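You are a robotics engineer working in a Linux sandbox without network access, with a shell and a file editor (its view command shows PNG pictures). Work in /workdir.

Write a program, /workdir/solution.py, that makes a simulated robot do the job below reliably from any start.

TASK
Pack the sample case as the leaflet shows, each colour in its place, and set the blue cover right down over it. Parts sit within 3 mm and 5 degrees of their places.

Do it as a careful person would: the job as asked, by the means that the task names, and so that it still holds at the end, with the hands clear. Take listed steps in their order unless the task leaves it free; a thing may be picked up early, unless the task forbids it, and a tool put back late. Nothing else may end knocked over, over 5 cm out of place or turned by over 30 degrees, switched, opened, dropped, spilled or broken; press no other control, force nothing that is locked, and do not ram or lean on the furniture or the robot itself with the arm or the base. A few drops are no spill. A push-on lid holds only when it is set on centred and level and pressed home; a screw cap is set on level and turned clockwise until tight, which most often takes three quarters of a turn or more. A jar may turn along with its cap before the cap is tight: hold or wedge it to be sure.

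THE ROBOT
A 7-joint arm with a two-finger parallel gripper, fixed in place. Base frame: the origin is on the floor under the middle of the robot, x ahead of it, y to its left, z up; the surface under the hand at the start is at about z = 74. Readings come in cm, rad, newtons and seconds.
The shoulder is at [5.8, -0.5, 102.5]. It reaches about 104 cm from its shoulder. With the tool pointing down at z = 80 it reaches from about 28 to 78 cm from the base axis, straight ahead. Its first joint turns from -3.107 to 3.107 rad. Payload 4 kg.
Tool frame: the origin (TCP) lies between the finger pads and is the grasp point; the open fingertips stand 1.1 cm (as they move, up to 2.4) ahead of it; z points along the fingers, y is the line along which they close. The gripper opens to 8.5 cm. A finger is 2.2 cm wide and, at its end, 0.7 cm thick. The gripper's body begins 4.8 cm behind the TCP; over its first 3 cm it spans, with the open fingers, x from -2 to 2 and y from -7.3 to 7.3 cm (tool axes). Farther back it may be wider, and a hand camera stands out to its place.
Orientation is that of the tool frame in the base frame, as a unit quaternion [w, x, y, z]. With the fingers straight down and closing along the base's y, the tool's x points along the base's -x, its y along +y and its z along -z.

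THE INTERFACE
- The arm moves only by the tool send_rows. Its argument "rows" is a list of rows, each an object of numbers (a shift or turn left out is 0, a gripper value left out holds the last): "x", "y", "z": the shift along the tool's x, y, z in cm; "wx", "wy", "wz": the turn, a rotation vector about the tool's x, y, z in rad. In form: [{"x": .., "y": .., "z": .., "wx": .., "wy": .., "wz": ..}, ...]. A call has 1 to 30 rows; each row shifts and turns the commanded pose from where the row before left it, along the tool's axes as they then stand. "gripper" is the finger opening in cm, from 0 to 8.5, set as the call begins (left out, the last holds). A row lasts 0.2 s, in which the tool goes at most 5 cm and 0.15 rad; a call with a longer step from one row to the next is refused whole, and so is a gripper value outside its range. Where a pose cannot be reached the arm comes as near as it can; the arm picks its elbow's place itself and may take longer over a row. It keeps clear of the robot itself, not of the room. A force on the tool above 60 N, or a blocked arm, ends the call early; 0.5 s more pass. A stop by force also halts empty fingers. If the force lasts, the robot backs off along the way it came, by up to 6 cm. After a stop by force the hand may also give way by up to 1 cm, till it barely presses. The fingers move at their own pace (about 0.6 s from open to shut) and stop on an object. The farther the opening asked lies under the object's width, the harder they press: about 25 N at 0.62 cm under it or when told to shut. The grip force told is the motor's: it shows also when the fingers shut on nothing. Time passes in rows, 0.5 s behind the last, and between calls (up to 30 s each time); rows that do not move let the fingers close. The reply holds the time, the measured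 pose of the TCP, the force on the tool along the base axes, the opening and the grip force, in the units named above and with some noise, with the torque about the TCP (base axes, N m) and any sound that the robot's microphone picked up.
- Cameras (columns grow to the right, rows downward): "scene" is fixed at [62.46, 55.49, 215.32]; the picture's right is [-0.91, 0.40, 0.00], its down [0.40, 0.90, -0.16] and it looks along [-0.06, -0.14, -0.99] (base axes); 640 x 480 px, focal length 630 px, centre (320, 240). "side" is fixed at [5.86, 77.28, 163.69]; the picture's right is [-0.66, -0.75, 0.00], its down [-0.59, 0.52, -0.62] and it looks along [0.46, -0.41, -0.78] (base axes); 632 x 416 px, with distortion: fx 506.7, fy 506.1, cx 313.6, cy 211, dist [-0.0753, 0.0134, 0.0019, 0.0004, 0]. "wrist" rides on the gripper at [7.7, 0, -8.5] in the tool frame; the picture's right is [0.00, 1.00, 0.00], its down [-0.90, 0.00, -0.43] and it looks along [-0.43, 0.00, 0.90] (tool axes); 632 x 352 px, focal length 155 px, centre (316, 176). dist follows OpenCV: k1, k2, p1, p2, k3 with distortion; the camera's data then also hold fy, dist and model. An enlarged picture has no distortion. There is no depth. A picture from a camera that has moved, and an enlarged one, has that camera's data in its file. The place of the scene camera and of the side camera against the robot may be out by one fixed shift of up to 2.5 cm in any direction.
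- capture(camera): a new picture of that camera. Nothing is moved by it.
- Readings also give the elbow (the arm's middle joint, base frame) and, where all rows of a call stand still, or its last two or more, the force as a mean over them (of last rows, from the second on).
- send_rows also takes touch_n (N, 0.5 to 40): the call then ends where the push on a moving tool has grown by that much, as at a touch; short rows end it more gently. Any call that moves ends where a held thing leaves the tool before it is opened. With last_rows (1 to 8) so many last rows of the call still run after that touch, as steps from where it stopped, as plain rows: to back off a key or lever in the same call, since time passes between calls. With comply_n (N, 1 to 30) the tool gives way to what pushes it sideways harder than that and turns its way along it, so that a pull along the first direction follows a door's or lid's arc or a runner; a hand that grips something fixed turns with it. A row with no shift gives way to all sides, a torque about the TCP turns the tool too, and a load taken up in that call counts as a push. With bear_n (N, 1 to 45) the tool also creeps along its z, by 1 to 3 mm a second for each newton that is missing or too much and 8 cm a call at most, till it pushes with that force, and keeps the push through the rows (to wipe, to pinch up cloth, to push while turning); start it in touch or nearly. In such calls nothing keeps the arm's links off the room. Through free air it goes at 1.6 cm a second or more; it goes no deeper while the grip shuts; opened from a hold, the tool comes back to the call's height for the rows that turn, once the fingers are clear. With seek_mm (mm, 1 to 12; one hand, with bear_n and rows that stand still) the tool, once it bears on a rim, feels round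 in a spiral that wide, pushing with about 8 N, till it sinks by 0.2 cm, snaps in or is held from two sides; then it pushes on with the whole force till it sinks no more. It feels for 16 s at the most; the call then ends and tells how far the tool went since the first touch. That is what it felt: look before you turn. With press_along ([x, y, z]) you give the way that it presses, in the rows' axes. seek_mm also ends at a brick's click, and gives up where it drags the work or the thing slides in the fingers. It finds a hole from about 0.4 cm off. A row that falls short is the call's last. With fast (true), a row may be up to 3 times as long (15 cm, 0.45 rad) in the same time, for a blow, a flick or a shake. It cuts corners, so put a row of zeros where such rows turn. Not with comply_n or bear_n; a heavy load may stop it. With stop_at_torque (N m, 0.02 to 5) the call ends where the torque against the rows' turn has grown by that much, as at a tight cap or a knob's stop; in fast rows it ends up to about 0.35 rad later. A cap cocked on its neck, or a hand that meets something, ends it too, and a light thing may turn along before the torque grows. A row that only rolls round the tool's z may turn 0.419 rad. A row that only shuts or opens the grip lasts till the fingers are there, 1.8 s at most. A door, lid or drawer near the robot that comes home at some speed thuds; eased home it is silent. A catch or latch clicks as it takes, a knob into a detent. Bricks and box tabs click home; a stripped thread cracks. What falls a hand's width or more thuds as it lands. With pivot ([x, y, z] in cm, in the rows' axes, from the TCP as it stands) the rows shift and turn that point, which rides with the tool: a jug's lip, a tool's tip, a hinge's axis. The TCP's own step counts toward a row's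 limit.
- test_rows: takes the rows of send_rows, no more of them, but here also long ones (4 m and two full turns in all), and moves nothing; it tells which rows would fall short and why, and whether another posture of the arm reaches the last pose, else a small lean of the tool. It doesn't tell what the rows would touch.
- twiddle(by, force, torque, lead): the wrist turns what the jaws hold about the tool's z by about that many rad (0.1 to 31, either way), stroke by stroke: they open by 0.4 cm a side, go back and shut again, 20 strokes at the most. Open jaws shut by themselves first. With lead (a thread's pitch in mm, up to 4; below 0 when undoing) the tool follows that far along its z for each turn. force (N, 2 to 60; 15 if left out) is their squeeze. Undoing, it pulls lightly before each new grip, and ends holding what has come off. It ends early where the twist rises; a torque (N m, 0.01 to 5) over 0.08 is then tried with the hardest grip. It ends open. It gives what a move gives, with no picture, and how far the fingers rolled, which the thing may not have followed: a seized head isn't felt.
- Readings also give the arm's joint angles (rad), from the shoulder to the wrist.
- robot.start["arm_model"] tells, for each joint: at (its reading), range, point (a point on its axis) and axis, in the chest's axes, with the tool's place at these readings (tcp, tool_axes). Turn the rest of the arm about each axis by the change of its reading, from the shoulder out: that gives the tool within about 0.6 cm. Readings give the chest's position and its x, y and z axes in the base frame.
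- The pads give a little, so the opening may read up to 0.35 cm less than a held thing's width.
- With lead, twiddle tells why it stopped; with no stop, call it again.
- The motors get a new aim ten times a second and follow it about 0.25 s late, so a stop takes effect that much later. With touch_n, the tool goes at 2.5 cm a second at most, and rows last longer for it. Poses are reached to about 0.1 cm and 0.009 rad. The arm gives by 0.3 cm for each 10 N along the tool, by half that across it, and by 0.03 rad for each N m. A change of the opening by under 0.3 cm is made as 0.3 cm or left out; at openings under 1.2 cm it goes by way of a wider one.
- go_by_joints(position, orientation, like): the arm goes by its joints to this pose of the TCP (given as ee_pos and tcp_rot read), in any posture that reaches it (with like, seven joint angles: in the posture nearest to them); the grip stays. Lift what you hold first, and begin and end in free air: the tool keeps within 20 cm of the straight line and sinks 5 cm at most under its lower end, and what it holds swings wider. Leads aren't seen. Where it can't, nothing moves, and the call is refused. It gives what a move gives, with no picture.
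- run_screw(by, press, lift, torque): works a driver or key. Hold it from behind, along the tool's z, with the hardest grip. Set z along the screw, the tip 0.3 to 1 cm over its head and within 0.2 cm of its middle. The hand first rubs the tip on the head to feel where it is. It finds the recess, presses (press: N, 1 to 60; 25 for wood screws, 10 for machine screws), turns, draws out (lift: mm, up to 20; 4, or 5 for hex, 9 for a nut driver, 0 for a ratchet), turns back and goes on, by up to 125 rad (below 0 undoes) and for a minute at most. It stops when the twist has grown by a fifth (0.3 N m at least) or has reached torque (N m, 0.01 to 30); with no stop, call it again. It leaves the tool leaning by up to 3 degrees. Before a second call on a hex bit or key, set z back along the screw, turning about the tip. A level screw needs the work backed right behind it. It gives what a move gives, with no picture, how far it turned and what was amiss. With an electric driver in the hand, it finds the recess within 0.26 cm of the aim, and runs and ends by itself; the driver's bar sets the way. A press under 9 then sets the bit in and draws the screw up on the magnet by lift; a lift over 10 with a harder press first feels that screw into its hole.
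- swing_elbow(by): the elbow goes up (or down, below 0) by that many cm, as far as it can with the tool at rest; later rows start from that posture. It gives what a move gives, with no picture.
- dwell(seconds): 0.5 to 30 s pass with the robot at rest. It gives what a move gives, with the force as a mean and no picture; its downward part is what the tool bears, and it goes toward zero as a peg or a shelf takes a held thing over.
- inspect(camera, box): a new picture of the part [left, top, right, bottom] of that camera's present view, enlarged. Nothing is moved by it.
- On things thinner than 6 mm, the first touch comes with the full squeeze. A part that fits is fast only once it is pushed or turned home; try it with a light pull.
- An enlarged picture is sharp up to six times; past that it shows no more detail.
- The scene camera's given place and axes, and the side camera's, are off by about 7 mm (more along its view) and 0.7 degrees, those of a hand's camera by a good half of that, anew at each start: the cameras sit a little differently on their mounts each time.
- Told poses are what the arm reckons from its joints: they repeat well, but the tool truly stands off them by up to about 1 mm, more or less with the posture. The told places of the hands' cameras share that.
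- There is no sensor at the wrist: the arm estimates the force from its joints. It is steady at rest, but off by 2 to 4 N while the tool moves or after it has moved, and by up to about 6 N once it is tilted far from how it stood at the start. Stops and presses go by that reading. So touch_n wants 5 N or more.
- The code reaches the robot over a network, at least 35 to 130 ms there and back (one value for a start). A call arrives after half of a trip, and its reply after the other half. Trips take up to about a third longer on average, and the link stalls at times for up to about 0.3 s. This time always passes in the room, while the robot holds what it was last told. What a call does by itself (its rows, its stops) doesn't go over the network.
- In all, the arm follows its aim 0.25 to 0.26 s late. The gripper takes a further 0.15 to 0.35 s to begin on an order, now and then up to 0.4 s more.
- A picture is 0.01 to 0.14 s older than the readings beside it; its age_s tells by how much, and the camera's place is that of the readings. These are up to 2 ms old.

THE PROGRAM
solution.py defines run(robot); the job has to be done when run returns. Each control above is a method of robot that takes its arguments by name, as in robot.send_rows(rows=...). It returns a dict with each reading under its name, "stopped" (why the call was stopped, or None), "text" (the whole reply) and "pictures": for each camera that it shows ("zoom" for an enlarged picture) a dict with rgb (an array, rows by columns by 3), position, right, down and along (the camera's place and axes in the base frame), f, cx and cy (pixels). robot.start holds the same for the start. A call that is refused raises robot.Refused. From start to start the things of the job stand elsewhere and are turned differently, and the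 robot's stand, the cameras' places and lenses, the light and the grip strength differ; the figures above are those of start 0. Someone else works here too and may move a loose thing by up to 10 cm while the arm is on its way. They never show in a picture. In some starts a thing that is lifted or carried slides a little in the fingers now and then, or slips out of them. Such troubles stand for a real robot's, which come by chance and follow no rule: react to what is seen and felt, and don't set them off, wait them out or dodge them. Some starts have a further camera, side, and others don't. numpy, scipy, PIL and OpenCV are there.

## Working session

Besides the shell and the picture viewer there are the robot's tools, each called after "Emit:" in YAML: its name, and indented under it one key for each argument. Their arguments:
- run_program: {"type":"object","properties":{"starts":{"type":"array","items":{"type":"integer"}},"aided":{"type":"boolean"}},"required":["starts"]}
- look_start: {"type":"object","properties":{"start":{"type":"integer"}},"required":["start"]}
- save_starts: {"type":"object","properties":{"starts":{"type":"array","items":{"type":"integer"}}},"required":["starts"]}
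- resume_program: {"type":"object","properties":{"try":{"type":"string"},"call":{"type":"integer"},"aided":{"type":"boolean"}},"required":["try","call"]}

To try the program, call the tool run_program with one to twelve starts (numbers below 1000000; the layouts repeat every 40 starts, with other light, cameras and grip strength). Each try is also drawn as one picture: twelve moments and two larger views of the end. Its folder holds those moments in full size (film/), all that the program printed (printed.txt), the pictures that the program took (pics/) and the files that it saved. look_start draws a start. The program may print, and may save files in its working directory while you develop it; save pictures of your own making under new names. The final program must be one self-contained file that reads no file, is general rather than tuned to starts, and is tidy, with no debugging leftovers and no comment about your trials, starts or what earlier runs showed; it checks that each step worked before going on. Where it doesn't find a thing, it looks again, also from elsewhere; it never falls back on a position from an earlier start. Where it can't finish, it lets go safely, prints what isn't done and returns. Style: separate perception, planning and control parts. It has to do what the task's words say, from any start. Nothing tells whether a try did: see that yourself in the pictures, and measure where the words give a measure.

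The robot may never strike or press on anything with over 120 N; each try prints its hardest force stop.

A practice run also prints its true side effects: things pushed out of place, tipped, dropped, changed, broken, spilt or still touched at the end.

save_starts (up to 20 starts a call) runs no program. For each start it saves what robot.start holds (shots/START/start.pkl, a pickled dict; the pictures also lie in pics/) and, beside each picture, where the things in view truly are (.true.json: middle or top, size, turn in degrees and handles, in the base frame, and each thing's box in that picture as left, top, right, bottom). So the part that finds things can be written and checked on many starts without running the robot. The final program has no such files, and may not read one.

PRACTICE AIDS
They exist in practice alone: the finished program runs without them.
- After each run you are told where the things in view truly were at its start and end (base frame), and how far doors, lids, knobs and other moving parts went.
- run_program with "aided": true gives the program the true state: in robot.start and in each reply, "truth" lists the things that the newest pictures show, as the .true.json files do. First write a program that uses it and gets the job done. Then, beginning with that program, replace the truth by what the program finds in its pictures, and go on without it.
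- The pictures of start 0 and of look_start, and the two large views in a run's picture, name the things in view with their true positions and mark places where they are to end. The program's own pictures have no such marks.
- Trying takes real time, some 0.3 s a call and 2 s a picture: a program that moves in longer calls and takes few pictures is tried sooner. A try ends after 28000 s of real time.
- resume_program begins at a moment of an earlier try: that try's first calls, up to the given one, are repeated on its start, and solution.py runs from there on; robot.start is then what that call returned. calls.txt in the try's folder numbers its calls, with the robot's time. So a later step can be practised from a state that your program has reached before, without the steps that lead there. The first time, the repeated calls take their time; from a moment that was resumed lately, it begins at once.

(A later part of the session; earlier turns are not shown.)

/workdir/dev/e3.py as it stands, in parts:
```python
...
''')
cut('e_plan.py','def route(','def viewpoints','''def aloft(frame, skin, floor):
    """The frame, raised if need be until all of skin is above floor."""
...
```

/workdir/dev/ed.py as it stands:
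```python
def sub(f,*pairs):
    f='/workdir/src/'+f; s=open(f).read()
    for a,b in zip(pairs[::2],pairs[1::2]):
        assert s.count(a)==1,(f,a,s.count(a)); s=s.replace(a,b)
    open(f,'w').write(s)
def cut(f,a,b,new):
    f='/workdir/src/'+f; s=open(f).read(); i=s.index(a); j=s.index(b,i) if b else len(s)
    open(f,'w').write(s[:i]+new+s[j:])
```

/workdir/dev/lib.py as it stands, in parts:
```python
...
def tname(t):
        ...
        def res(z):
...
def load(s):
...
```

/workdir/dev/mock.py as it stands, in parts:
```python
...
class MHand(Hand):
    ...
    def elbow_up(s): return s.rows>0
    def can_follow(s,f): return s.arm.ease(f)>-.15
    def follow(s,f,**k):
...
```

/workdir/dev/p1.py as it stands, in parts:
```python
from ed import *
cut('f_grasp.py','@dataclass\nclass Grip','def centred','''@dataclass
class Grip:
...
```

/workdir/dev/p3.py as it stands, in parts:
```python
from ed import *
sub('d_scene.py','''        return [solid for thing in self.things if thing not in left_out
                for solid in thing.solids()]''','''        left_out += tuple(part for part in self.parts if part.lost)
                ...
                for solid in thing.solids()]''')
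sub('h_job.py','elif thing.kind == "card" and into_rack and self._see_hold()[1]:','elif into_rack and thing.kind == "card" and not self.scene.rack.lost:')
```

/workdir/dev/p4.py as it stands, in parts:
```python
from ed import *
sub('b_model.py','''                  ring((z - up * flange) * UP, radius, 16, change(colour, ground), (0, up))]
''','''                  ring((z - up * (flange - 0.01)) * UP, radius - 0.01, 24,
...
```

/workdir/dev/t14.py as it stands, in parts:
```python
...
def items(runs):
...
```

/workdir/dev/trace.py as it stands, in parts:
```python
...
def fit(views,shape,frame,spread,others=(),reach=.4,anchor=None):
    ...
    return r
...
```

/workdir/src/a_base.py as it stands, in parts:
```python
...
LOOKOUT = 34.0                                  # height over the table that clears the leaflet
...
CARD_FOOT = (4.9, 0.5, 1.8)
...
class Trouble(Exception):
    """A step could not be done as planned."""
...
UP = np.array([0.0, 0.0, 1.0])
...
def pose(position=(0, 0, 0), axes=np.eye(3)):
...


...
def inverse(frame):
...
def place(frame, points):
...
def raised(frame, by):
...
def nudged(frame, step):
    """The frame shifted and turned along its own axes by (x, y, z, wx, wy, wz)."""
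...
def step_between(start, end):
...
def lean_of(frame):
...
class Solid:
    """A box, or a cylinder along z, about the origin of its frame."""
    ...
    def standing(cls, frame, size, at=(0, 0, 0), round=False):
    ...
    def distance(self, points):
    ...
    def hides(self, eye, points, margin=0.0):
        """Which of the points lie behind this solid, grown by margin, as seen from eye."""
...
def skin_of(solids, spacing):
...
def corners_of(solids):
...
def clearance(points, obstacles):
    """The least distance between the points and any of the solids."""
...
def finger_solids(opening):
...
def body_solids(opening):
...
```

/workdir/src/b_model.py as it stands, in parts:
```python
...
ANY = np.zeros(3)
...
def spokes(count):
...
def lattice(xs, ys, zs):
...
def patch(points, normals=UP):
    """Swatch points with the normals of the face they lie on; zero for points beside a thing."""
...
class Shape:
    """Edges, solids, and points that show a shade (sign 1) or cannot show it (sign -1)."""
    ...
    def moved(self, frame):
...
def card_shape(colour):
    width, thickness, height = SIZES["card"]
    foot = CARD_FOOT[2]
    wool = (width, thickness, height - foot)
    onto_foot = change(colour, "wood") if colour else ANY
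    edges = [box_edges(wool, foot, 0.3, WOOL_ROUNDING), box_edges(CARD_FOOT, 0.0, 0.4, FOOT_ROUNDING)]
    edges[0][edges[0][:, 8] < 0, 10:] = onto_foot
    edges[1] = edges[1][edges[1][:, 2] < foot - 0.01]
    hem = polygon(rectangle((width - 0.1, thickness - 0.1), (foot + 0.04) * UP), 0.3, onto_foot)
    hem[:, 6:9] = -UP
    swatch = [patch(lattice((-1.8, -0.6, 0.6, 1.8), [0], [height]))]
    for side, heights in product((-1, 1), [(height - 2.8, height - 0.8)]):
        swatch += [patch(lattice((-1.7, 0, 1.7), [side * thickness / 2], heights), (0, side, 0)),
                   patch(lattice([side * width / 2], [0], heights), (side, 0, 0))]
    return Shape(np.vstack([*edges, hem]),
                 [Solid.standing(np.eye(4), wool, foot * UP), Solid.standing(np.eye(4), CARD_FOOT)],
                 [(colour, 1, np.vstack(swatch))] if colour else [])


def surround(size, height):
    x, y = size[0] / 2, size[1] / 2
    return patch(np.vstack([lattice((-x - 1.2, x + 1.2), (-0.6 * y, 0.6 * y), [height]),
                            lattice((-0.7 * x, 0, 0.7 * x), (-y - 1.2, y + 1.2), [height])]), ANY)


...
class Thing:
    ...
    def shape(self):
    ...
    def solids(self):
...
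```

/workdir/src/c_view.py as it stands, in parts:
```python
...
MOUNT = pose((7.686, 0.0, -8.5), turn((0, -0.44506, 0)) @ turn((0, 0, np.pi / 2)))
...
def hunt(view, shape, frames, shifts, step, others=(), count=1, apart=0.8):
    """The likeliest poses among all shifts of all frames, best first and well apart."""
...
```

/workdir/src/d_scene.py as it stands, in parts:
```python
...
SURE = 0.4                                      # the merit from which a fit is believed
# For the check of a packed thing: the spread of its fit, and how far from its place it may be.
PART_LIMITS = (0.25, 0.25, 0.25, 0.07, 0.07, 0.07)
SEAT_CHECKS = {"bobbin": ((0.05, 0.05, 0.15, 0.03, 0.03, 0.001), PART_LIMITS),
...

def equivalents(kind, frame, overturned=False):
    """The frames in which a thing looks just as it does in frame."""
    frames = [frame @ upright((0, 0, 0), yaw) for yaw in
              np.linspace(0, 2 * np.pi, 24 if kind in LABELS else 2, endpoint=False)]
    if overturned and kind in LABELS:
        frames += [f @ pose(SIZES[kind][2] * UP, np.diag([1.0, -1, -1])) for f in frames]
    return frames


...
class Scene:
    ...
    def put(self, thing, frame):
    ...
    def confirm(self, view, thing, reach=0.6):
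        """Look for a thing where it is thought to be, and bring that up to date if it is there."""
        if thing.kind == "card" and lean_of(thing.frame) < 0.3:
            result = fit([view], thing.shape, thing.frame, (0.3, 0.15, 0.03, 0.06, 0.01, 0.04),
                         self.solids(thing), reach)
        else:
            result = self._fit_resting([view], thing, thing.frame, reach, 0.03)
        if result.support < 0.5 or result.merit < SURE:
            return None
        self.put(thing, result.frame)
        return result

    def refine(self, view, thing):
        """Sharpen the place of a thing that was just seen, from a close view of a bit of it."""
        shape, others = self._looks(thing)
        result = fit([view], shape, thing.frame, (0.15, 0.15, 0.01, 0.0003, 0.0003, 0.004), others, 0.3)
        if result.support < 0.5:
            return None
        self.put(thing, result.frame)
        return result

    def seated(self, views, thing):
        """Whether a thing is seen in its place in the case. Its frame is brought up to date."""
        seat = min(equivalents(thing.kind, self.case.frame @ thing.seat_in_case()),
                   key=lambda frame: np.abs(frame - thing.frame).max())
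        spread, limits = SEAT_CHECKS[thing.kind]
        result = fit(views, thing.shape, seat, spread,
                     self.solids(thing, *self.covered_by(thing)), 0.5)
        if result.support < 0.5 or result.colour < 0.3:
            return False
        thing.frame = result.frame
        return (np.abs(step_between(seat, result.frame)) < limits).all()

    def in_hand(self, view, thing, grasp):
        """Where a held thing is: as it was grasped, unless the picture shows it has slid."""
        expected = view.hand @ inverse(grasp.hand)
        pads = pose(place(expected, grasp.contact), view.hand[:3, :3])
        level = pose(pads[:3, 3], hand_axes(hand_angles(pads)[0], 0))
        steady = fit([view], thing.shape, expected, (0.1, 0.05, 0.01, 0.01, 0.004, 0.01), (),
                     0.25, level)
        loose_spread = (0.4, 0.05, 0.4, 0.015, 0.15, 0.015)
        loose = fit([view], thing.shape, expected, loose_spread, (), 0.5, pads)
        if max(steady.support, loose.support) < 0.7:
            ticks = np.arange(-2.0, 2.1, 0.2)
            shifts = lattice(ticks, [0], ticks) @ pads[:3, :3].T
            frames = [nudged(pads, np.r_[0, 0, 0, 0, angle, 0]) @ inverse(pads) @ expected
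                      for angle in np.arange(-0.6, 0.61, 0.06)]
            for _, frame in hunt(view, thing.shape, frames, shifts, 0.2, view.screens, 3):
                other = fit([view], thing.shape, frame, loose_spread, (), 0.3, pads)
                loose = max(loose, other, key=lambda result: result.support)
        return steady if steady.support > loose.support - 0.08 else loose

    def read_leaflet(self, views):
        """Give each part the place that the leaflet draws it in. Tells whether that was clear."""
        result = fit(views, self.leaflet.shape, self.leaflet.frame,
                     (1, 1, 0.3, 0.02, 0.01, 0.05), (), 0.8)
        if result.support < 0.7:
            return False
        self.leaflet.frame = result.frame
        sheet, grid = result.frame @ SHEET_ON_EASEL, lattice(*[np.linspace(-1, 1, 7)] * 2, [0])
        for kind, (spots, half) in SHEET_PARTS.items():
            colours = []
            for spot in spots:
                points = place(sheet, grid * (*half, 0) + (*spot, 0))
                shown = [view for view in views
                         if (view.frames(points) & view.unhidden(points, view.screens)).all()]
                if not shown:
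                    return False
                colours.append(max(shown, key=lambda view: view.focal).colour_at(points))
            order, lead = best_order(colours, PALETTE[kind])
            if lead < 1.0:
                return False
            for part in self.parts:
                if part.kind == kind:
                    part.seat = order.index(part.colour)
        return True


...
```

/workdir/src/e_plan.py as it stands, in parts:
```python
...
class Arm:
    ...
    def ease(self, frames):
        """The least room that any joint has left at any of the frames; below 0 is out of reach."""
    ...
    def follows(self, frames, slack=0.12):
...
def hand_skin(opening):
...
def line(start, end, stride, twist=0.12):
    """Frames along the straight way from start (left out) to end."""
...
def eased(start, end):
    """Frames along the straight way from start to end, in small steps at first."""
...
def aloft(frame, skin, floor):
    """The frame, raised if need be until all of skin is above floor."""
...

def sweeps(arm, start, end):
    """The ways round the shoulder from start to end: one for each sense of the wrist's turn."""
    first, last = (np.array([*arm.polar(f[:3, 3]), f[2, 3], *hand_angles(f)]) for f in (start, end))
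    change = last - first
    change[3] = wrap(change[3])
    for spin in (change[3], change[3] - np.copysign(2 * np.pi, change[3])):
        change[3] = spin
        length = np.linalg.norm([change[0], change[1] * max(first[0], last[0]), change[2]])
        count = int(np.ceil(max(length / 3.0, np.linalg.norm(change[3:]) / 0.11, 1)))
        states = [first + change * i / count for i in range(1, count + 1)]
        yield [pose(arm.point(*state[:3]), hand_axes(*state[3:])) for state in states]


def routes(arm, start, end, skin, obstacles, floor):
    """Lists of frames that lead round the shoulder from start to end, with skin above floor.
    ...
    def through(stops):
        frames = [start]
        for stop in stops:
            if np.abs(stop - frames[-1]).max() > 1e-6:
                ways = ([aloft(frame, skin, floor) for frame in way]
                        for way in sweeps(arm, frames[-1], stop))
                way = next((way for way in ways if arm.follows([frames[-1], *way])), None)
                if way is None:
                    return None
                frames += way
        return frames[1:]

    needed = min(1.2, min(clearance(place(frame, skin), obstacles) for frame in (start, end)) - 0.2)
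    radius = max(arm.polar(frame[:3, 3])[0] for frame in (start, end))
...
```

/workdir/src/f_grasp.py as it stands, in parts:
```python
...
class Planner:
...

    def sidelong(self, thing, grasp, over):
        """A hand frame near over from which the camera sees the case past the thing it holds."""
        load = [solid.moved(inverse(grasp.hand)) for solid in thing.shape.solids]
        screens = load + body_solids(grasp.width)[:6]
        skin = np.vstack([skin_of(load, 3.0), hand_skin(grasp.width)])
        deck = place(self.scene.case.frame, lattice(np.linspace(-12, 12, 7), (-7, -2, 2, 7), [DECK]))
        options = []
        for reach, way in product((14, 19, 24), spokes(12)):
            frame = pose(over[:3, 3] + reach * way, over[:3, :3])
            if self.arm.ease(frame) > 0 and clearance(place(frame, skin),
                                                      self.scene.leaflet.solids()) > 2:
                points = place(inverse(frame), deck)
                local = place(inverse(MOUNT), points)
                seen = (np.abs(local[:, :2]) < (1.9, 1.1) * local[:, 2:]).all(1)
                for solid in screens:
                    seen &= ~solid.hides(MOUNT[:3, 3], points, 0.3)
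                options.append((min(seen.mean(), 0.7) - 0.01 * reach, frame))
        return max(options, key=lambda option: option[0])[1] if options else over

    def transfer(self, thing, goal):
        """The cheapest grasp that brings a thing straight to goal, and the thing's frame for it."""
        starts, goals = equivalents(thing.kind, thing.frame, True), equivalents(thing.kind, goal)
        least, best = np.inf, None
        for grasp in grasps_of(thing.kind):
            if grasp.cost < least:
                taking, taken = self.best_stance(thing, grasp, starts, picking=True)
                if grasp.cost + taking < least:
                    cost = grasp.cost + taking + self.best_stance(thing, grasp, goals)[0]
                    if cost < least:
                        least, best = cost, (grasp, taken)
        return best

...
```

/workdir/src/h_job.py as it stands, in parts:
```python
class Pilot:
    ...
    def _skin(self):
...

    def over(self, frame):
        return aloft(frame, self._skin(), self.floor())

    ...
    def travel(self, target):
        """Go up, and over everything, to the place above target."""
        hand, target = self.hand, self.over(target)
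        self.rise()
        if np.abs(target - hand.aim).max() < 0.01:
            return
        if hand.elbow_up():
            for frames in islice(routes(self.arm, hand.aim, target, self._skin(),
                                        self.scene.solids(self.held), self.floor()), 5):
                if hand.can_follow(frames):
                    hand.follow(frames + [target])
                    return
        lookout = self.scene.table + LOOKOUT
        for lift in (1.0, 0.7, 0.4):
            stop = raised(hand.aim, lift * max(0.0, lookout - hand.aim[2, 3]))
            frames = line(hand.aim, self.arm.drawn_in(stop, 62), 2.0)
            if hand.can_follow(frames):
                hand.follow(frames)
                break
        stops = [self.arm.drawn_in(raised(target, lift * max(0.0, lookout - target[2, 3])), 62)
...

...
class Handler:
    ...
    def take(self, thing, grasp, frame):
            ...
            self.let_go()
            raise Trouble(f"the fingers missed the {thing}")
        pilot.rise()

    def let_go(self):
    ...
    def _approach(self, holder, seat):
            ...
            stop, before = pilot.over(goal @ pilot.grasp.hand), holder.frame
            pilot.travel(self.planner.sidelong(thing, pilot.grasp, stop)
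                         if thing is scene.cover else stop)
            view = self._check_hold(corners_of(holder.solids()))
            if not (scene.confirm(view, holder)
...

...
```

```bash
cd /workdir/dev && cat > t17.py <<'EOF'
from t14 import *
H={'bobbin':2.6,'card':2.8,'reel':1.0,'cover':4.6}
def ev(runs,verbose=False):
    R={}
    for r in runs:
        P=pickle.load(open(r+'/pics.pkl','rb'))
        for _,n,v,sc,th,g in items([r]):
            tr=P[n]['truth'].get(tname(th))
            if not tr: continue
            base=v.hand@inverse(g.hand); res=sc.in_hand(v,th,g)
            e0=place(base,(0,0,H[th.kind]))-tr['centre']; e=place(res.frame,(0,0,H[th.kind]))-tr['centre']
            row=np.r_[np.hypot(*e0[:2]),e0[2],np.hypot(*e[:2]),e[2],np.degrees(lean_of(res.frame))-tr['tilt']]
            R.setdefault(th.kind,[]).append(row)
            if verbose and (row[2]>.15 or abs(row[3])>.2 or abs(row[4])>1.5): print(r[-10:],n,th,row.round(2),'tilt',tr['tilt'],round(res.support,2))
    for k in R: a=np.abs(np.array(R[k])); print(k,len(a),'med',np.median(a,0),'p90',np.percentile(a,90,0),'max',a.max(0))
if __name__=='__main__':
    runs=sys.argv[1:] or sorted(glob.glob('/workdir/runs/01[67]_start*'))
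    print(pickle.load(open(runs[0]+'/pics.pkl','rb'))[20]['truth'].get('blue silk bobbin'))
    ev(runs,True)
EOF
python3 t17.py | cut -c1-200
```

```text
{'name': 'blue silk bobbin', 'centre': [43.3, 34.2, 77.8], 'size': [2.6, 2.6, 5.2], 'yaw': 79.0, 'tilt': 0, 'foot_top_z': [75.2, 80.4]}
016_start0 15 blue bobbin [ 0.17 -0.01  0.2  -0.01  0.41] tilt 0 0.96
016_start0 25 red bobbin [0.17 0.06 0.17 0.06 0.14] tilt 0 0.86
016_start0 30 green bobbin [ 0.14  0.04  0.18 -0.05  1.08] tilt 0 0.96
016_start0 50 cream card [0.16 0.05 0.15 0.05 0.36] tilt 0 0.93
016_start0 55 teal card [0.22 0.06 0.19 0.06 0.44] tilt 0 0.91
016_start0 65 green reel [0.1  0.09 0.19 0.1  0.33] tilt 0 0.91
016_start0 70 green reel [0.18 0.04 0.17 0.04 0.17] tilt 0 0.91
016_start0 75 green reel [ 0.13  0.08  0.21  0.08 -0.76] tilt 1 0.91
016_start0 80 green reel [0.2  0.01 0.22 0.01 0.41] tilt 0 0.88
016_start0 85 green reel [ 0.12 -0.02  0.21 -0.02  0.28] tilt 0 0.89
016_start1 20 yellow bobbin [ 0.21 -0.07  0.18 -0.17  1.88] tilt 0 0.77
016_start1 35 orange bobbin [0.12 0.05 0.15 0.05 0.41] tilt 0 0.7
016_start1 40 purple bobbin [ 0.13 -0.08  0.2  -0.08  0.21] tilt 0 0.71
016_start1 45 purple bobbin [0.11 0.01 0.16 0.01 0.26] tilt 0 0.67
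016_start1 55 cream card [0.13 0.06 0.16 0.06 0.03] tilt 3 0.8
016_start1 77 green reel [0.16 0.04 0.17 0.03 0.2 ] tilt 0 0.82
016_start2 25 red bobbin [0.19 0.01 0.18 0.01 0.34] tilt 0 0.93
016_start2 40 purple bobbin [ 0.17 -0.07  0.2  -0.07  0.27] tilt 0 0.94
017_start1 21 blue bobbin [   0.08   -0.02    0.09   -0.02 -178.63] tilt 179 0.83
017_start1 22 blue bobbin [   0.1     0.02    0.1     0.02 -110.13] tilt 145 0.88
017_start2 19 yellow bobbin [0.16 0.03 0.18 0.03 0.08] tilt 0 0.97
017_start2 23 red bobbin [0.15 0.04 0.16 0.04 0.39] tilt 0 0.96
017_start2 26 green bobbin [0.19 0.01 0.22 0.01 0.21] tilt 0 0.89
017_start2 27 green bobbin [ 0.19 -0.04  0.22 -0.04 -0.1 ] tilt 2 0.99
017_start2 34 purple bobbin [ 0.15  0.24  0.24 -0.12  0.14] tilt 0 0.91
017_start2 35 purple bobbin [0.14 0.32 0.15 0.07 0.04] tilt 2 0.95
017_start2 56 green reel [0.16 0.03 0.19 0.04 0.23] tilt 0 0.92
017_start2 57 green reel [0.17 0.03 0.21 0.04 0.3 ] tilt 0 0.96
017_start2 61 red reel [0.14 0.03 0.18 0.04 0.2 ] tilt 0 0.93
017_start2 69 pink card [ 0.07 -0.15  0.12  0.2   0.13] tilt 4 0.78
017_start4 44 brown card [0.12 0.5  0.18 0.15 0.95] tilt 0 0.94
017_start4 45 brown card [0.19 0.49 0.37 0.49 0.78] tilt 0 0.79
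017_start4 48 cream card [0.19 0.06 0.19 0.06 0.46] tilt 0 0.93
017_start4 49 cream card [ 0.22  0.04  0.2   0.04 -0.46] tilt 1 0.93
017_start4 52 teal card [0.41 0.02 0.17 0.15 0.66] tilt 0 0.94
017_start4 53 teal card [ 0.42 -0.    0.2   0.14  0.38] tilt 0 0.95
017_start4 57 pink card [ 0.1   0.61  0.16  0.05 -1.53] tilt 2 0.91
017_start4 66 red reel [ 0.12 -0.05  0.15 -0.05 -0.58] tilt 1 0.96
017_start4 72 cream card [ 0.1  -0.09  0.21  0.11 -0.21] tilt 2 1.0
017_start4 73 cream card [ 0.03 -0.16  0.02 -0.16  2.46] tilt 0 0.96
017_start4 79 cover [ 0.12 -0.1   0.17 -0.1   0.5 ] tilt 0 0.93
bobbin 46 med [0.121 0.04  0.12  0.039 0.264] p90 [0.185 0.083 0.198 0.083 0.521] max [  0.207   0.316   0.241   0.169 178.634]
card 29 med [0.128 0.058 0.108 0.07  0.436] p90 [0.229 0.497 0.203 0.183 1.035] max [0.422 0.611 0.37  0.493 2.457]
reel 19 med [0.11  0.039 0.155 0.041 0.252] p90 [0.175 0.085 0.209 0.087 0.589] max [0.204 0.112 0.221 0.108 0.76 ]
cover 4 med [0.115 0.065 0.116 0.076 0.45 ] p90 [0.124 0.177 0.151 0.095 0.595] max [0.126 0.21  0.167 0.096 0.638]
```

```bash
cd /workdir/dev && cat > p6.py <<'EOF'
from ed import *
cut('d_scene.py','        steady = fit([view], thing.shape, expected, (0.1','    def read_leaflet','''        steady = fit([view], thing.shape, expected, STEADY, (), 0.25, level)
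        slid = fit([view], thing.shape, expected, SLID, (), 0.5, level)
        swung = fit([view], thing.shape, expected, SWUNG, (), 0.5, pads)
        if max(steady.support, slid.support, swung.support) < 0.8:
            ticks = np.arange(-2.0, 2.1, 0.2)
            shifts = lattice(ticks, [0], ticks) @ pads[:3, :3].T
            frames = [nudged(pads, np.r_[0, 0, 0, 0, angle, 0]) @ inverse(pads) @ expected
                      for angle in np.linspace(-0.6, 0.6, 21)]
            for _, frame in hunt(view, thing.shape, frames, shifts, 0.2, view.screens, 3):
                other = fit([view], thing.shape, frame, SWUNG, (), 0.3, pads)
                swung = max(swung, other, key=lambda result: result.support)
            for _, frame in hunt(view, thing.shape, [expected], shifts, 0.2, view.screens, 2, 0.3):
                other = fit([view], thing.shape, frame, SLID, (), 0.3, level)
                slid = max(slid, other, key=lambda result: result.support)
        return max((0.0, steady), (0.06, slid), (0.14, swung),
                   key=lambda option: option[1].support - option[0])[1]

''')
sub('d_scene.py','# For the check of a packed thing','''# The spreads of the fits of a held thing that has stayed, slid, or swung round between the pads.
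STEADY = (0.1, 0.05, 0.01, 0.01, 0.004, 0.01)
SLID = (0.2, 0.05, 0.4, 0.01, 0.004, 0.01)
SWUNG = (0.4, 0.05, 0.4, 0.015, 0.15, 0.015)
# For the check of a packed thing''',
'(0.3, 0.15, 0.03, 0.06, 0.01, 0.04)','(0.12, 0.15, 0.03, 0.06, 0.01, 0.04)')
EOF
python3 p6.py && python3 t17.py | grep -v -E "reel \[|bobbin \[0\.[12]" | cut -c1-200; python3 t14.py | grep -v false | cut -c1-150
```

```text
{'name': 'blue silk bobbin', 'centre': [43.3, 34.2, 77.8], 'size': [2.6, 2.6, 5.2], 'yaw': 79.0, 'tilt': 0, 'foot_top_z': [75.2, 80.4]}
016_start0 15 blue bobbin [ 0.17 -0.01  0.2  -0.01  0.41] tilt 0 0.96
016_start0 30 green bobbin [ 0.14  0.04  0.18 -0.05  1.08] tilt 0 0.96
016_start0 55 teal card [0.22 0.06 0.19 0.06 0.44] tilt 0 0.91
016_start1 20 yellow bobbin [ 0.21 -0.07  0.2  -0.09  0.22] tilt 0 0.75
016_start1 40 purple bobbin [ 0.13 -0.08  0.2  -0.08  0.21] tilt 0 0.71
016_start1 55 cream card [0.13 0.06 0.16 0.06 0.03] tilt 3 0.8
016_start2 40 purple bobbin [ 0.17 -0.07  0.2  -0.07  0.27] tilt 0 0.94
017_start1 21 blue bobbin [   0.08   -0.02    0.09   -0.02 -178.63] tilt 179 0.83
017_start1 22 blue bobbin [   0.1     0.02    0.1     0.02 -110.13] tilt 145 0.88
017_start2 27 green bobbin [ 0.19 -0.04  0.22 -0.04 -0.1 ] tilt 2 0.99
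017_start2 34 purple bobbin [ 0.15  0.24  0.23 -0.11  0.03] tilt 0 0.91
017_start2 69 pink card [ 0.07 -0.15  0.11 -0.15 -3.6 ] tilt 4 0.68
017_start4 44 brown card [0.12 0.5  0.18 0.15 0.6 ] tilt 0 0.87
017_start4 45 brown card [0.19 0.49 0.37 0.49 0.78] tilt 0 0.79
017_start4 48 cream card [0.19 0.06 0.21 0.18 0.44] tilt 0 1.0
017_start4 49 cream card [ 0.22  0.04  0.24  0.18 -0.46] tilt 1 1.0
017_start4 52 teal card [0.41 0.02 0.2  0.18 0.1 ] tilt 0 0.94
017_start4 53 teal card [ 0.42 -0.    0.22  0.16  0.09] tilt 0 0.88
017_start4 56 pink card [ 0.06  0.61  0.18  0.13 -0.96] tilt 1 0.89
017_start4 57 pink card [ 0.1   0.61  0.21  0.13 -0.5 ] tilt 2 0.92
017_start4 72 cream card [ 0.1  -0.09  0.1  -0.09 -1.85] tilt 2 0.87
017_start4 73 cream card [ 0.03 -0.16  0.02 -0.16  2.46] tilt 0 0.96
017_start4 79 cover [ 0.12 -0.1   0.17 -0.1   0.5 ] tilt 0 0.93
bobbin 46 med [0.121 0.04  0.12  0.039 0.256] p90 [0.185 0.083 0.198 0.088 0.467] max [  0.207   0.316   0.232   0.121 178.634]
card 29 med [0.128 0.058 0.099 0.129 0.386] p90 [0.229 0.497 0.216 0.178 1.14 ] max [0.422 0.611 0.37  0.493 3.603]
reel 19 med [0.11  0.039 0.167 0.041 0.252] p90 [0.175 0.085 0.209 0.087 0.589] max [0.204 0.112 0.221 0.108 0.76 ]
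cover 4 med [0.115 0.065 0.114 0.066 0.401] p90 [0.124 0.177 0.151 0.09  0.469] max [0.126 0.21  0.167 0.096 0.496]
('bobbin', 'none') 46 median [0.034 0.001 0.002 0.903] p90 [0.09  0.032 0.006] minsup 0.67
('bobbin', 't-4') 46 median [0.034 0.058 0.004 0.898] p90 [0.331 0.23  0.068] minsup 0.63
('bobbin', 't10z') 46 median [0.03  0.072 0.005 0.897] p90 [0.16  0.288 0.042] minsup 0.65
('bobbin', 't4') 46 median [0.033 0.06  0.005 0.898] p90 [0.337 0.318 0.069] minsup 0.66
('bobbin', 'x4') 46 median [0.031 0.039 0.001 0.893] p90 [0.119 0.196 0.004] minsup 0.64
('bobbin', 'z3') 46 median [0.033 0.057 0.001 0.892] p90 [0.187 0.309 0.004] minsup 0.69
('bobbin', 'z6') 46 median [0.032 0.038 0.001 0.868] p90 [0.091 0.466 0.002] minsup 0.68
('card', 'none') 29 median [0.084 0.093 0.003 0.933] p90 [0.214 0.333 0.006] minsup 0.68
('card', 't-4') 29 median [0.231 0.074 0.07  0.867] p90 [0.359 0.398 0.07 ] minsup 0.78
('card', 't10z') 29 median [0.596 0.346 0.169 0.907] p90 [0.73  0.568 0.17 ] minsup 0.69
('card', 't4') 29 median [0.221 0.013 0.07  0.912] p90 [0.276 0.353 0.07 ] minsup 0.74
('card', 'x4') 29 median [0.108 0.16  0.002 0.933] p90 [1.318 0.559 0.099] minsup 0.77
('card', 'z3') 29 median [0.068 0.147 0.002 0.945] p90 [0.223 0.305 0.017] minsup 0.73
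('card', 'z6') 29 median [0.089 0.173 0.002 0.933] p90 [0.255 0.6   0.038] minsup 0.78
('cover', 'none') 4 median [0.044 0.054 0.004 0.963] p90 [0.067 0.218 0.006] minsup 0.91
('cover', 't-4') 4 median [0.025 0.082 0.005 0.969] p90 [0.035 0.226 0.008] minsup 0.91
('cover', 't10z') 4 median [0.024 0.08  0.004 0.968] p90 [0.033 0.224 0.008] minsup 0.91
('cover', 't4') 4 median [0.023 0.078 0.004 0.968] p90 [0.033 0.226 0.008] minsup 0.91
('cover', 'x4') 4 median [0.034 0.065 0.002 0.963] p90 [0.041 0.219 0.005] minsup 0.91
('cover', 'z3') 4 median [0.023 0.066 0.003 0.958] p90 [0.031 0.219 0.004] minsup 0.91
('cover', 'z6') 4 median [0.021 0.067 0.003 0.958] p90 [0.03  0.218 0.004] minsup 0.92
('reel', 'none') 19 median [0.054 0.003 0.001 0.911] p90 [0.086 0.007 0.003] minsup 0.79
('reel', 't-4') 19 median [0.064 0.058 0.007 0.899] p90 [0.127 0.148 0.013] minsup 0.81
('reel', 't10z') 19 median [0.068 0.071 0.006 0.909] p90 [0.131 0.137 0.011] minsup 0.81
('reel', 't4') 19 median [0.088 0.067 0.009 0.899] p90 [0.175 0.171 0.026] minsup 0.73
('reel', 'x4') 19 median [0.028 0.028 0.001 0.903] p90 [0.071 0.092 0.002] minsup 0.78
('reel', 'z3') 19 median [0.029 0.038 0.001 0.903] p90 [0.084 0.113 0.002] minsup 0.81
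('reel', 'z6') 19 median [0.031 0.041 0.001 0.903] p90 [0.081 0.109 0.002] minsup 0.81
```

```bash
cd /workdir && sed -n '50,78p;100,126p' runs/017_start1/trace.txt | cut -c1-215
```

```text
  picture 10 zoom 2.7
  picture 11 zoom 4.1
  picture 12 zoom 6.0
  leaflet True [('red bobbin', 2), ('orange bobbin', 4), ('yellow bobbin', 1), ('green bobbin', 3), ('blue bobbin', 0), ('purple bobbin', 5), ('teal card', 2), ('brown card', 0), ('pink card', 3), ('cream card', 1),
PLAN blue bobbin cost 0.23 (array([0, -15, 0])) [0. 0. 4.] w2.6 0.3s
TAKE blue bobbin
    #41 t87.6 rows 1 {'gripper': 4.6} at [67.14 22.15 99.43] err [-0.015 -0.008 -0.023  0.    -0.    -0.003] F [ 0.5  0.1 -0.4] w 4.59 
    #43 t90.1 rows 9  at [72.27 35.45 85.59] err [ 0.003  0.028 -0.014  0.002 -0.002 -0.002] F [ 1.  -0.5 -1.5] w 4.59 
  picture 13 zoom 2.3
  confirm blue bobbin sup 0.69 view 1.00 col 1.00 [ 0.028  0.156  0.     0.    -0.    -0.15 ] truth-err [-0.143 -0.082 -0.008] tilt 0
    #45 t91.3 rows 2  at [72.29 35.28 85.61] err [-0.017 -0.033  0.002  0.004 -0.001 -0.003] F [ 0.7 -0.6 -1. ] w 4.59 
    #46 t93.4 rows 7 {'touch_n': 12} at [72.32 35.28 82.27] err [ 0.013 -0.033 -0.076  0.003  0.001 -0.003] F [-0.7  1.1 -0.8] w 4.59 
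    #47 t96.2 rows 11 {'touch_n': 10} at [72.31 35.25 79.05] err [ 0.003 -0.063  0.032 -0.006 -0.003 -0.002] F [-0.9 -0.8 -0.3] w 4.59 
    #48 t97.9 rows 1 {'gripper': 0.0} at [72.27 35.25 79.06] err [-0.038 -0.038  0.029 -0.004 -0.002 -0.001] F [ 1.1  0.  -0.5] w 2.58 
TROUBLE what the fingers held has slipped out
FREE_HAND
LET_GO
    #51 t103.4 rows 1 {'gripper': 3.3} at [72.34 35.24 89.81] err [ 0.   -0.02 -0.   -0.    0.   -0.  ] F [ 1.  -1.3 -1.3] w 3.26 
FIND_AGAIN blue bobbin
    #53 t105.2 rows 5  at [64.36 30.93 94.07] err [-0.001 -0.025 -0.047 -0.002 -0.003 -0.004] F [ 0.3 -0.1  0.1] w 3.26 
  picture 14 zoom 2.0
    #56 t107.1 rows 4  at [69.67 33.81 88.91] err [-0.013  0.072 -0.045 -0.002  0.003  0.001] F [-0.5 -0.2  0.1] w 3.26 
  picture 15 zoom 2.7
    #59 t109.9 rows 9  at [74.2  27.54 87.25] err [ 0.07  -0.051 -0.028  0.001  0.    -0.001] F [ 1.   0.  -0.2] w 3.26 
  picture 16 zoom 2.8
    #62 t114.0 rows 16  at [67.09 40.88 87.38] err [ 0.001  0.009  0.102  0.003  0.003 -0.   ] F [-0.2 -0.2 -1. ] w 3.26 
  picture 17 zoom 2.8
  fallen blue bobbin sup 0.85 view 1.00 col 1.00 truth-err [-0.008 -0.016 -0.119] tilt 90 lean 1.53 1.6s
PLAN blue bobbin cost inf  0.0s
TAKE blue bobbin
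    #80 t150.8 rows 1 {'gripper': 4.6} at [74.74  1.98 85.8 ] err [-0.016  0.025  0.001 -0.002  0.     0.002] F [ 0.9  0.8 -1.7] w 4.62 
    #82 t157.8 rows 30  at [65.99  0.25 86.06] err [-0.01   0.01   0.029 -0.002 -0.    -0.004] F [ 1.6 -0.2 -0.3] w 4.62 
    #83 t160.1 rows 8  at [73.99  0.09 86.08] err [-0.012  0.063  0.014  0.001 -0.     0.001] F [ 2.4 -0.1 -0.5] w 4.62 
  picture 20 zoom 2.2
  confirm blue bobbin sup 0.80 view 1.00 col 0.98 [-0.014 -0.365 -0.011 -0.002  0.     0.   ] truth-err [-0.078 -0.026 -0.016] tilt 90
    #85 t161.0 rows 1  at [74.3  -0.08 85.98] err [-0.033  0.011 -0.091  0.001  0.001 -0.003] F [2.7 0.3 0.2] w 4.62 
    #86 t164.4 rows 14 {'touch_n': 12} at [74.37 -0.16 79.37] err [ 0.037 -0.069  0.041  0.001 -0.002 -0.004] F [ 2.3 -0.7  0.9] w 4.62 
    #87 t166.9 rows 9 {'touch_n': 10} at [74.44 -0.06 76.67] err [ 0.107  0.031 -0.057  0.002 -0.002  0.006] F [1.5 0.1 0.2] w 4.62 
    #88 t168.6 rows 1 {'gripper': 0.0} at [74.44 -0.07 76.71] err [ 0.064  0.009  0.006  0.001 -0.001  0.004] F [ 1.4 -0.2  0.1] w 2.55 
    #89 t171.2 rows 10  at [74.37 -0.04 87.41] err [-0.006  0.039 -0.032 -0.     0.001  0.004] F [ 1.1 -0.7  0.2] w 2.55 
INSERT case
    #91 t175.6 rows 18  at [61.26 19.65 89.73] err [ 0.082  0.11  -0.07  -0.004 -0.004 -0.001] F [-1.5 -0.4 -0.1] w 2.55 
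  picture 21 zoom 2.1
  in_hand blue bobbin sup 0.86 view 0.92 col 1.00 [-0.001 -0.    -0.    -0.002 -0.001 -0.002] truth-err [-0.078  0.018 -0.021] tilt 179 0.0s
  confirm case FAIL sup 0.79 view 0.11 col 0.93 truth-err [-0.051 -0.073 -0.   ] tilt 0
  search case FAIL  0.9s
FIND_AGAIN case
    #94 t180.9 rows 17  at [44.48 22.6  94.01] err [ 0.061  0.024 -0.106 -0.     0.002 -0.003] F [ 0.   0.1 -0.3] w 2.55 
  picture 22 zoom 2.1
  search case sup 0.99 view 0.98 col 0.86 truth-err [-0.08  -0.078 -0.036] tilt 0 0.7s
TROUBLE what the fingers held has slipped out
FREE_HAND
LET_GO
    #99 t186.8 rows 1 {'gripper': 3.3} at [49.38 22.37 92.78] err [ 0.01 -0.   -0.    0.    0.   -0.  ] F [-0.3 -1.9 -1.1] w 3.26 
FIND_AGAIN blue bobbin
    #101 t188.8 rows 6  at [41.25 18.08 94.17] err [-0.052 -0.017  0.061  0.005 -0.004  0.002] F [ 0.9  0.7 -0.9] w 3.26 
```

```bash
cd /workdir && ls shots | tr '\n' ' '; python3 - <<'EOF'
import cv2,numpy as np
ims=[cv2.resize(cv2.imread(f'/workdir/shots/{s}/pics/000_scene.png'),(256,192),interpolation=cv2.INTER_AREA) for s in range(0,40,2)]
cv2.imwrite('/workdir/dev/out/a.png',np.vstack([np.hstack(ims[i:i+5]) for i in range(0,20,5)]))
EOF
```

```text
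0 1 10 11 12 13 14 15 16 17 18 19 2 20 21 22 23 24 25 26 27 28 29 3 30 31 32 33 34 35 36 37 38 39 4 5 6 7 8 9 
```

View /workdir/dev/out/a.png

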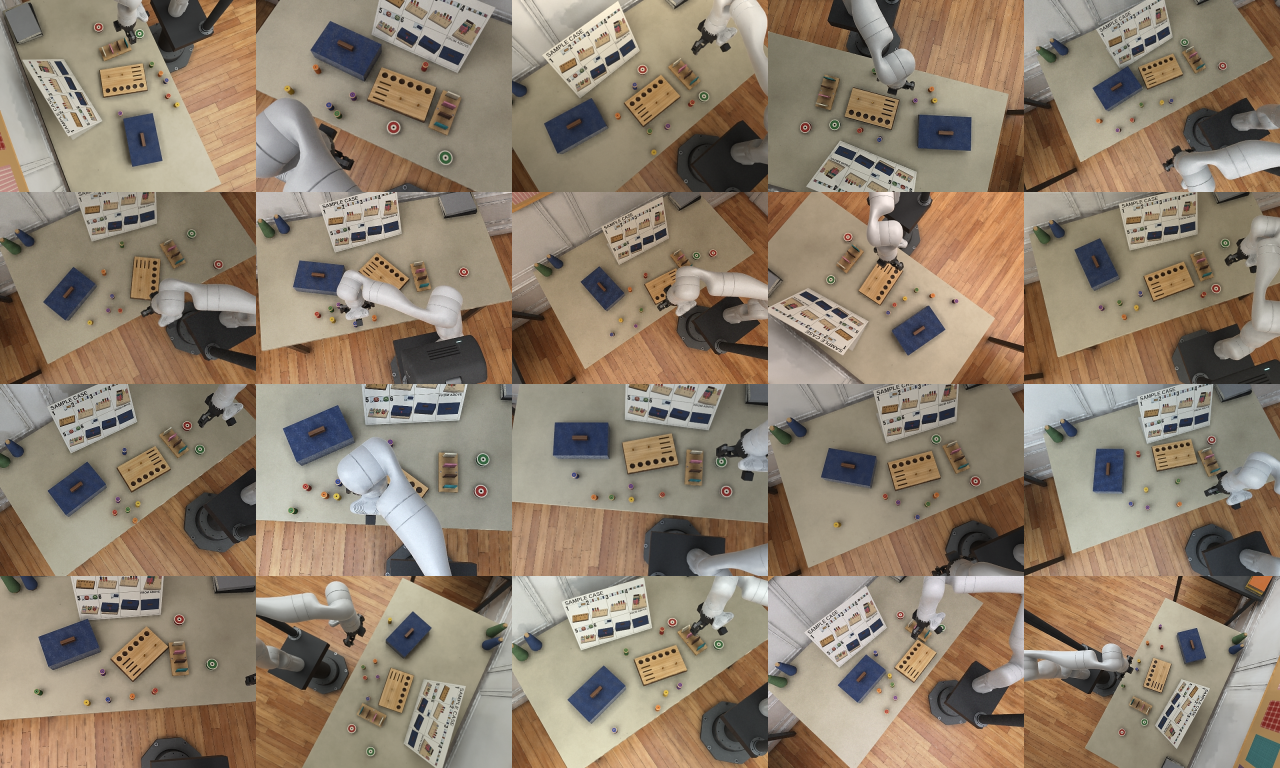

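```bash
cd /workdir/dev && cat > p7.py <<'EOF'
from ed import *
# ---- cream card
cut('b_model.py','    return Shape(np.vstack([*edges, hem]),','def surround','''    swatches = [(colour, 1, np.vstack(swatch))] if colour else []
    if colour == "cream":       # as pale as the table, so it is told by its foot
        faces = [patch(lattice((-1.8, -0.6, 0.6, 1.8), [side * CARD_FOOT[1] / 2], [0.9]),
                       (0, side, 0)) for side in (-1, 1)]
        around = np.vstack([lattice((-3.2, 3.2), [0], (0.5, 0.9)), lattice((-1.5, 1.5), [0], [-0.8])])
        swatches += [("wood", 1, np.vstack(faces)), ("wood", -1, patch(around, ANY))]
    return Shape(np.vstack([*edges, hem]), [Solid.standing(np.eye(4), wool, foot * UP),
                                            Solid.standing(np.eye(4), CARD_FOOT)], swatches)


''')
# ---- seat check
cut('d_scene.py','PART_LIMITS =','def equivalents','''SEAT_CHECKS = {"bobbin": ((0.05, 0.05, 0.15, 0.03, 0.03, 0.001), (0.3, 0.3, 0.35, 0.09, 0.09, 0.09)),
               "card": ((0.08, 0.08, 0.15, 0.04, 0.01, 0.02), (0.3, 0.3, 0.35, 0.13, 0.07, 0.09)),
               "reel": ((0.05, 0.05, 0.15, 0.01, 0.01, 0.001), (0.3, 0.3, 0.35, 0.07, 0.07, 0.09)),
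               "cover": ((0.3, 0.3, 0.3, 0.02, 0.02, 0.03), (1.0, 1.0, 0.35, 0.03, 0.02, 0.08))}


''')
sub('d_scene.py','''        return (np.abs(step_between(seat, result.frame)) < limits).all()''',
'''        error = step_between(seat, result.frame)
        error[2] = max(error[2], 0.0)
        return (np.abs(error) < limits).all()''',
'''        if result.support < 0.5:
            return None
        self.put(thing, result.frame)
        return result

    def seated''','''        if result.support >= 0.5:
            self.put(thing, result.frame)
        return result.support >= 0.5 or result.in_view < 0.05

    def seated''',
'''        """Sharpen the place of a thing that was just seen, from a close view of a bit of it."""''',
'''        """Sharpen the place of a thing that was just seen, from a close view of a bit of it.

        Tells whether the view agrees that it is still there.
        """''')
# ---- low carry
sub('e_plan.py','''def sweeps(arm''','''def headroom(points, obstacles, table):
    """How far the points may sink and still pass over the table and the obstacles near them."""
    room = points[:, 2].min() - table - 2.0
    for solid in obstacles:
        heights = corners_of([solid])[:, 2]
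        spare = points[:, 2] - heights.max() - 1.0
        low = points[spare < room] * (1, 1, 0)
        near = np.min([solid.distance(low + height * UP)
                       for height in np.linspace(heights.min(), heights.max(), 3)], axis=0) < 2.0
        room = spare[spare < room][near].min(initial=room)
    return room


def skimming(frames, heights):
    """The frames at the heights, but raised where that makes for gentle climbs in good time."""
    steps = np.arange(len(frames))
    apart = np.maximum(np.abs(steps - steps[:, None]) - 1, 0)
    return [raised(frame, height - frame[2, 3])
            for frame, height in zip(frames, (heights - 2.5 * apart).max(1))]


def sweeps(arm''','''        return frames[1:]

    needed''','''        return frames[1:] or [end]

    needed''')
cut('h_job.py','    def over(self, frame):','        lookout = self.scene.table + LOOKOUT','''    def _headroom(self, frame, skin):
        return headroom(place(frame, skin), self.scene.solids(self.scene.leaflet, self.held),
                        self.scene.table)

    def over(self, frame):
        """The frame, raised to the height for moving about. A part is carried low."""
        if self.held in self.scene.parts:
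            return raised(frame, max(0.0, -self._headroom(frame, self._skin())))
        return aloft(frame, self._skin(), self.floor())

    def rise(self, top=None):
        top = self.over(self.hand.aim) if top is None else top
        if top[2, 3] > self.hand.aim[2, 3] + 0.1:
            self.hand.follow(eased(self.hand.aim, top))

    def _ways(self, target):
        """Lists of frames that lead from above the hand to above target, best first."""
        skin, floor = self._skin(), self.floor()
        start, end = (aloft(frame, skin, floor) for frame in (self.hand.aim, target))
        for route in islice(routes(self.arm, start, end, skin, self.scene.solids(self.held),
                                   floor), 5):
            frames = [start, *route]
            if self.held in self.scene.parts:
                heights = np.array([frame[2, 3] - self._headroom(frame, skin) for frame in frames])
                heights[[0, -1]] = np.maximum(heights[[0, -1]], [self.hand.aim[2, 3], target[2, 3]])
                low = skimming(frames, heights)
                shells = np.array([place(frame, skin) for frame in low])
                if self.arm.follows(low) and clearance(shells, self.scene.leaflet.solids()) > 1.0:
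                    yield low
            yield frames

    def travel(self, target):
        """Go up, and over everything, to the place above target."""
        hand, target = self.hand, self.over(target)
        if np.abs(target - hand.aim).max() < 0.01:
            return
        if hand.elbow_up():
            for top, *frames in self._ways(target):
                if hand.can_follow([top, *frames]):
                    self.rise(top)
                    hand.follow(frames + line(frames[-1], target, 2.0))
                    return
        self.rise(aloft(hand.aim, self._skin(), self.floor()))
''')
sub('h_job.py','''            raise Trouble(f"the fingers missed the {thing}")
        pilot.rise()
''','''            raise Trouble(f"the fingers missed the {thing}")
''','''            pilot.travel(self.planner.sidelong(thing, pilot.grasp, stop)
                         if thing is scene.cover else stop)
''','''            pilot.travel(self.planner.vantage(thing, pilot.grasp, holder, stop))
''')
cut('f_grasp.py','    def sidelong','    def transfer','''    def vantage(self, thing, grasp, holder, over):
        """A hand frame at or near over from which the camera sees holder past the held thing."""
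        load = [solid.moved(inverse(grasp.hand)) for solid in thing.shape.solids]
        screens = load + finger_solids(grasp.width) + body_solids(grasp.width)[:6]
        skin = np.vstack([skin_of(load, 3.0), hand_skin(grasp.width)])
        base = holder.solids()[0]
        face = place(base.frame, base.half * lattice(np.linspace(-1, 1, 7), np.linspace(-1, 1, 5), [1]))
        enough = 0.7 if thing is self.scene.cover else 0.25
        options = [(-1.0, over)]
        for shift in (np.zeros(3), *np.vstack([reach * spokes(12) for reach in (7, 14, 19, 24)])):
            frame = pose(over[:3, 3] + shift, over[:3, :3])
            if not shift.any() or self.arm.ease(frame) > 0 and clearance(
                    place(frame, skin), self.scene.leaflet.solids()) > 2:
                points = place(inverse(frame), face)
                local = place(inverse(MOUNT), points)
                seen = (np.abs(local[:, :2]) < (1.9, 1.1) * local[:, 2:]).all(1)
                for solid in screens:
                    seen &= ~solid.hides(MOUNT[:3, 3], points, 0.3)
                options.append((min(seen.mean(), enough) - 0.01 * np.linalg.norm(shift), frame))
        return max(options, key=lambda option: option[0])[1]

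''')
sub('d_scene.py','''        if result.support < 0.5 or result.merit < SURE:
            return None''','''        if result.support < 0.5 or result.in_view < 0.08 or result.merit < 0.8 * SURE:
            return None''')
EOF
python3 p7.py; cat mock.py mockall.sh
```

```text
# whole job on true layouts with a perfect arm and no pictures
from lib import *
import lib
class MHand(Hand):
    def __init__(s,arm,start): s.arm=arm; s.aim=pose(start['ee_pos'],FINGERS_DOWN); s.op=8.5; s.window=None; s.notes=[]; s.rows=0; s.P=None
    frame=property(lambda s:s.aim); opening=property(lambda s:s.op)
    def elbow_up(s): return s.rows>0
    def can_follow(s,f): return s.arm.ease(f)>-.15
    def follow(s,f,**k):
        st=np.array([step_between(a,b) for a,b in zip([s.aim,*f],f)])
        if np.linalg.norm(st[:,:3],axis=1).max()>5 or np.linalg.norm(st[:,3:],axis=1).max()>.15: s.notes.append('LONG')
        if s.arm.ease(f)<-.15: s.notes.append(f'ease{s.arm.ease(f):.2f}:{sys._getframe(1).f_code.co_name}:{sys._getframe(2).f_code.co_name}')
        s.aim=f[-1]; s.rows+=len(f)
    def feel(s,t,*a): s.follow(line(s.aim,t,1)); return False
    def grip(s,o): s.op=o
    def wait(s,t): pass
    def swing_to(s,t):
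        if s.rows: s.notes.append('swing:'+sys._getframe(2).f_code.co_name)
        s.aim=t; s.rows+=1
    def picture(s,*a,**k): return None
def mock(s):
    sc,arm=true_scene(s); st=pickle.load(open(f'/workdir/shots/{s}/start.pkl','rb'))
    P=Packer.__new__(Packer); P.scene=sc; P.hand=MHand(arm,st); P.planner=Planner(arm,sc); P.pilot=Pilot(P.hand,sc); P.scout=Scout(P.pilot,st['pictures']['scene'])
    for t in sc.parts:
        if t.frame is None: t.frame=upright((-50,-50,74)); t.lost=True
    sc.area=ConvexHull(corners_of(sc.solids(*[t for t in sc.parts if hasattr(t,'lost')]))[:,:2]).equations
    sc.confirm=sc.search=sc.seated=sc.read_leaflet=lambda *a,**k:True; sc.share_in_view=lambda *a:0
    def ch(*a): P.hand.op=P.pilot.grasp.width; P.pilot.held.frame=P.pilot.held_frame()
    P._check_hold=ch
    return P
def ordered(sc): return sorted(sc.parts,key=lambda p:(list(PALETTE).index(p.kind),p.seat))
if __name__=='__main__':
  for s in map(int,sys.argv[1:]):
    P=mock(s); sc=P.scene; t0=time.time()
    try:
        for st in P.scout.SURVEY: P.scout._view_from(*st)
        lib.calibrate=lambda *a:(np.zeros(6),sc.case.frame,0)
        P.scout._calibrate([]); P.scout.read_leaflet()
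        for p in ordered(sc):
            if not hasattr(p,'lost'): P.pack(p)
        P.scout.misplaced(sc.parts); P.pack(sc.cover)
        for st in P.scout.SURVEY+P.scout.WIDER: P.scout._view_from(*st)
    except Trouble as e: print('FAILED',e)
    print(s,P.hand.rows,P.hand.notes,f'{time.time()-t0:.0f}s',flush=True)
cd /workdir/dev; (OMP_NUM_THREADS=1 python3 ${1:-mock.py} $(seq 0 19) > out/m0.txt 2>&1 &  OMP_NUM_THREADS=1 python3 ${1:-mock.py} $(seq 20 39) > out/m1.txt 2>&1; wait); cat out/m0.txt out/m1.txt | cut -c1-200 | uniq | head -${2:-70}
```

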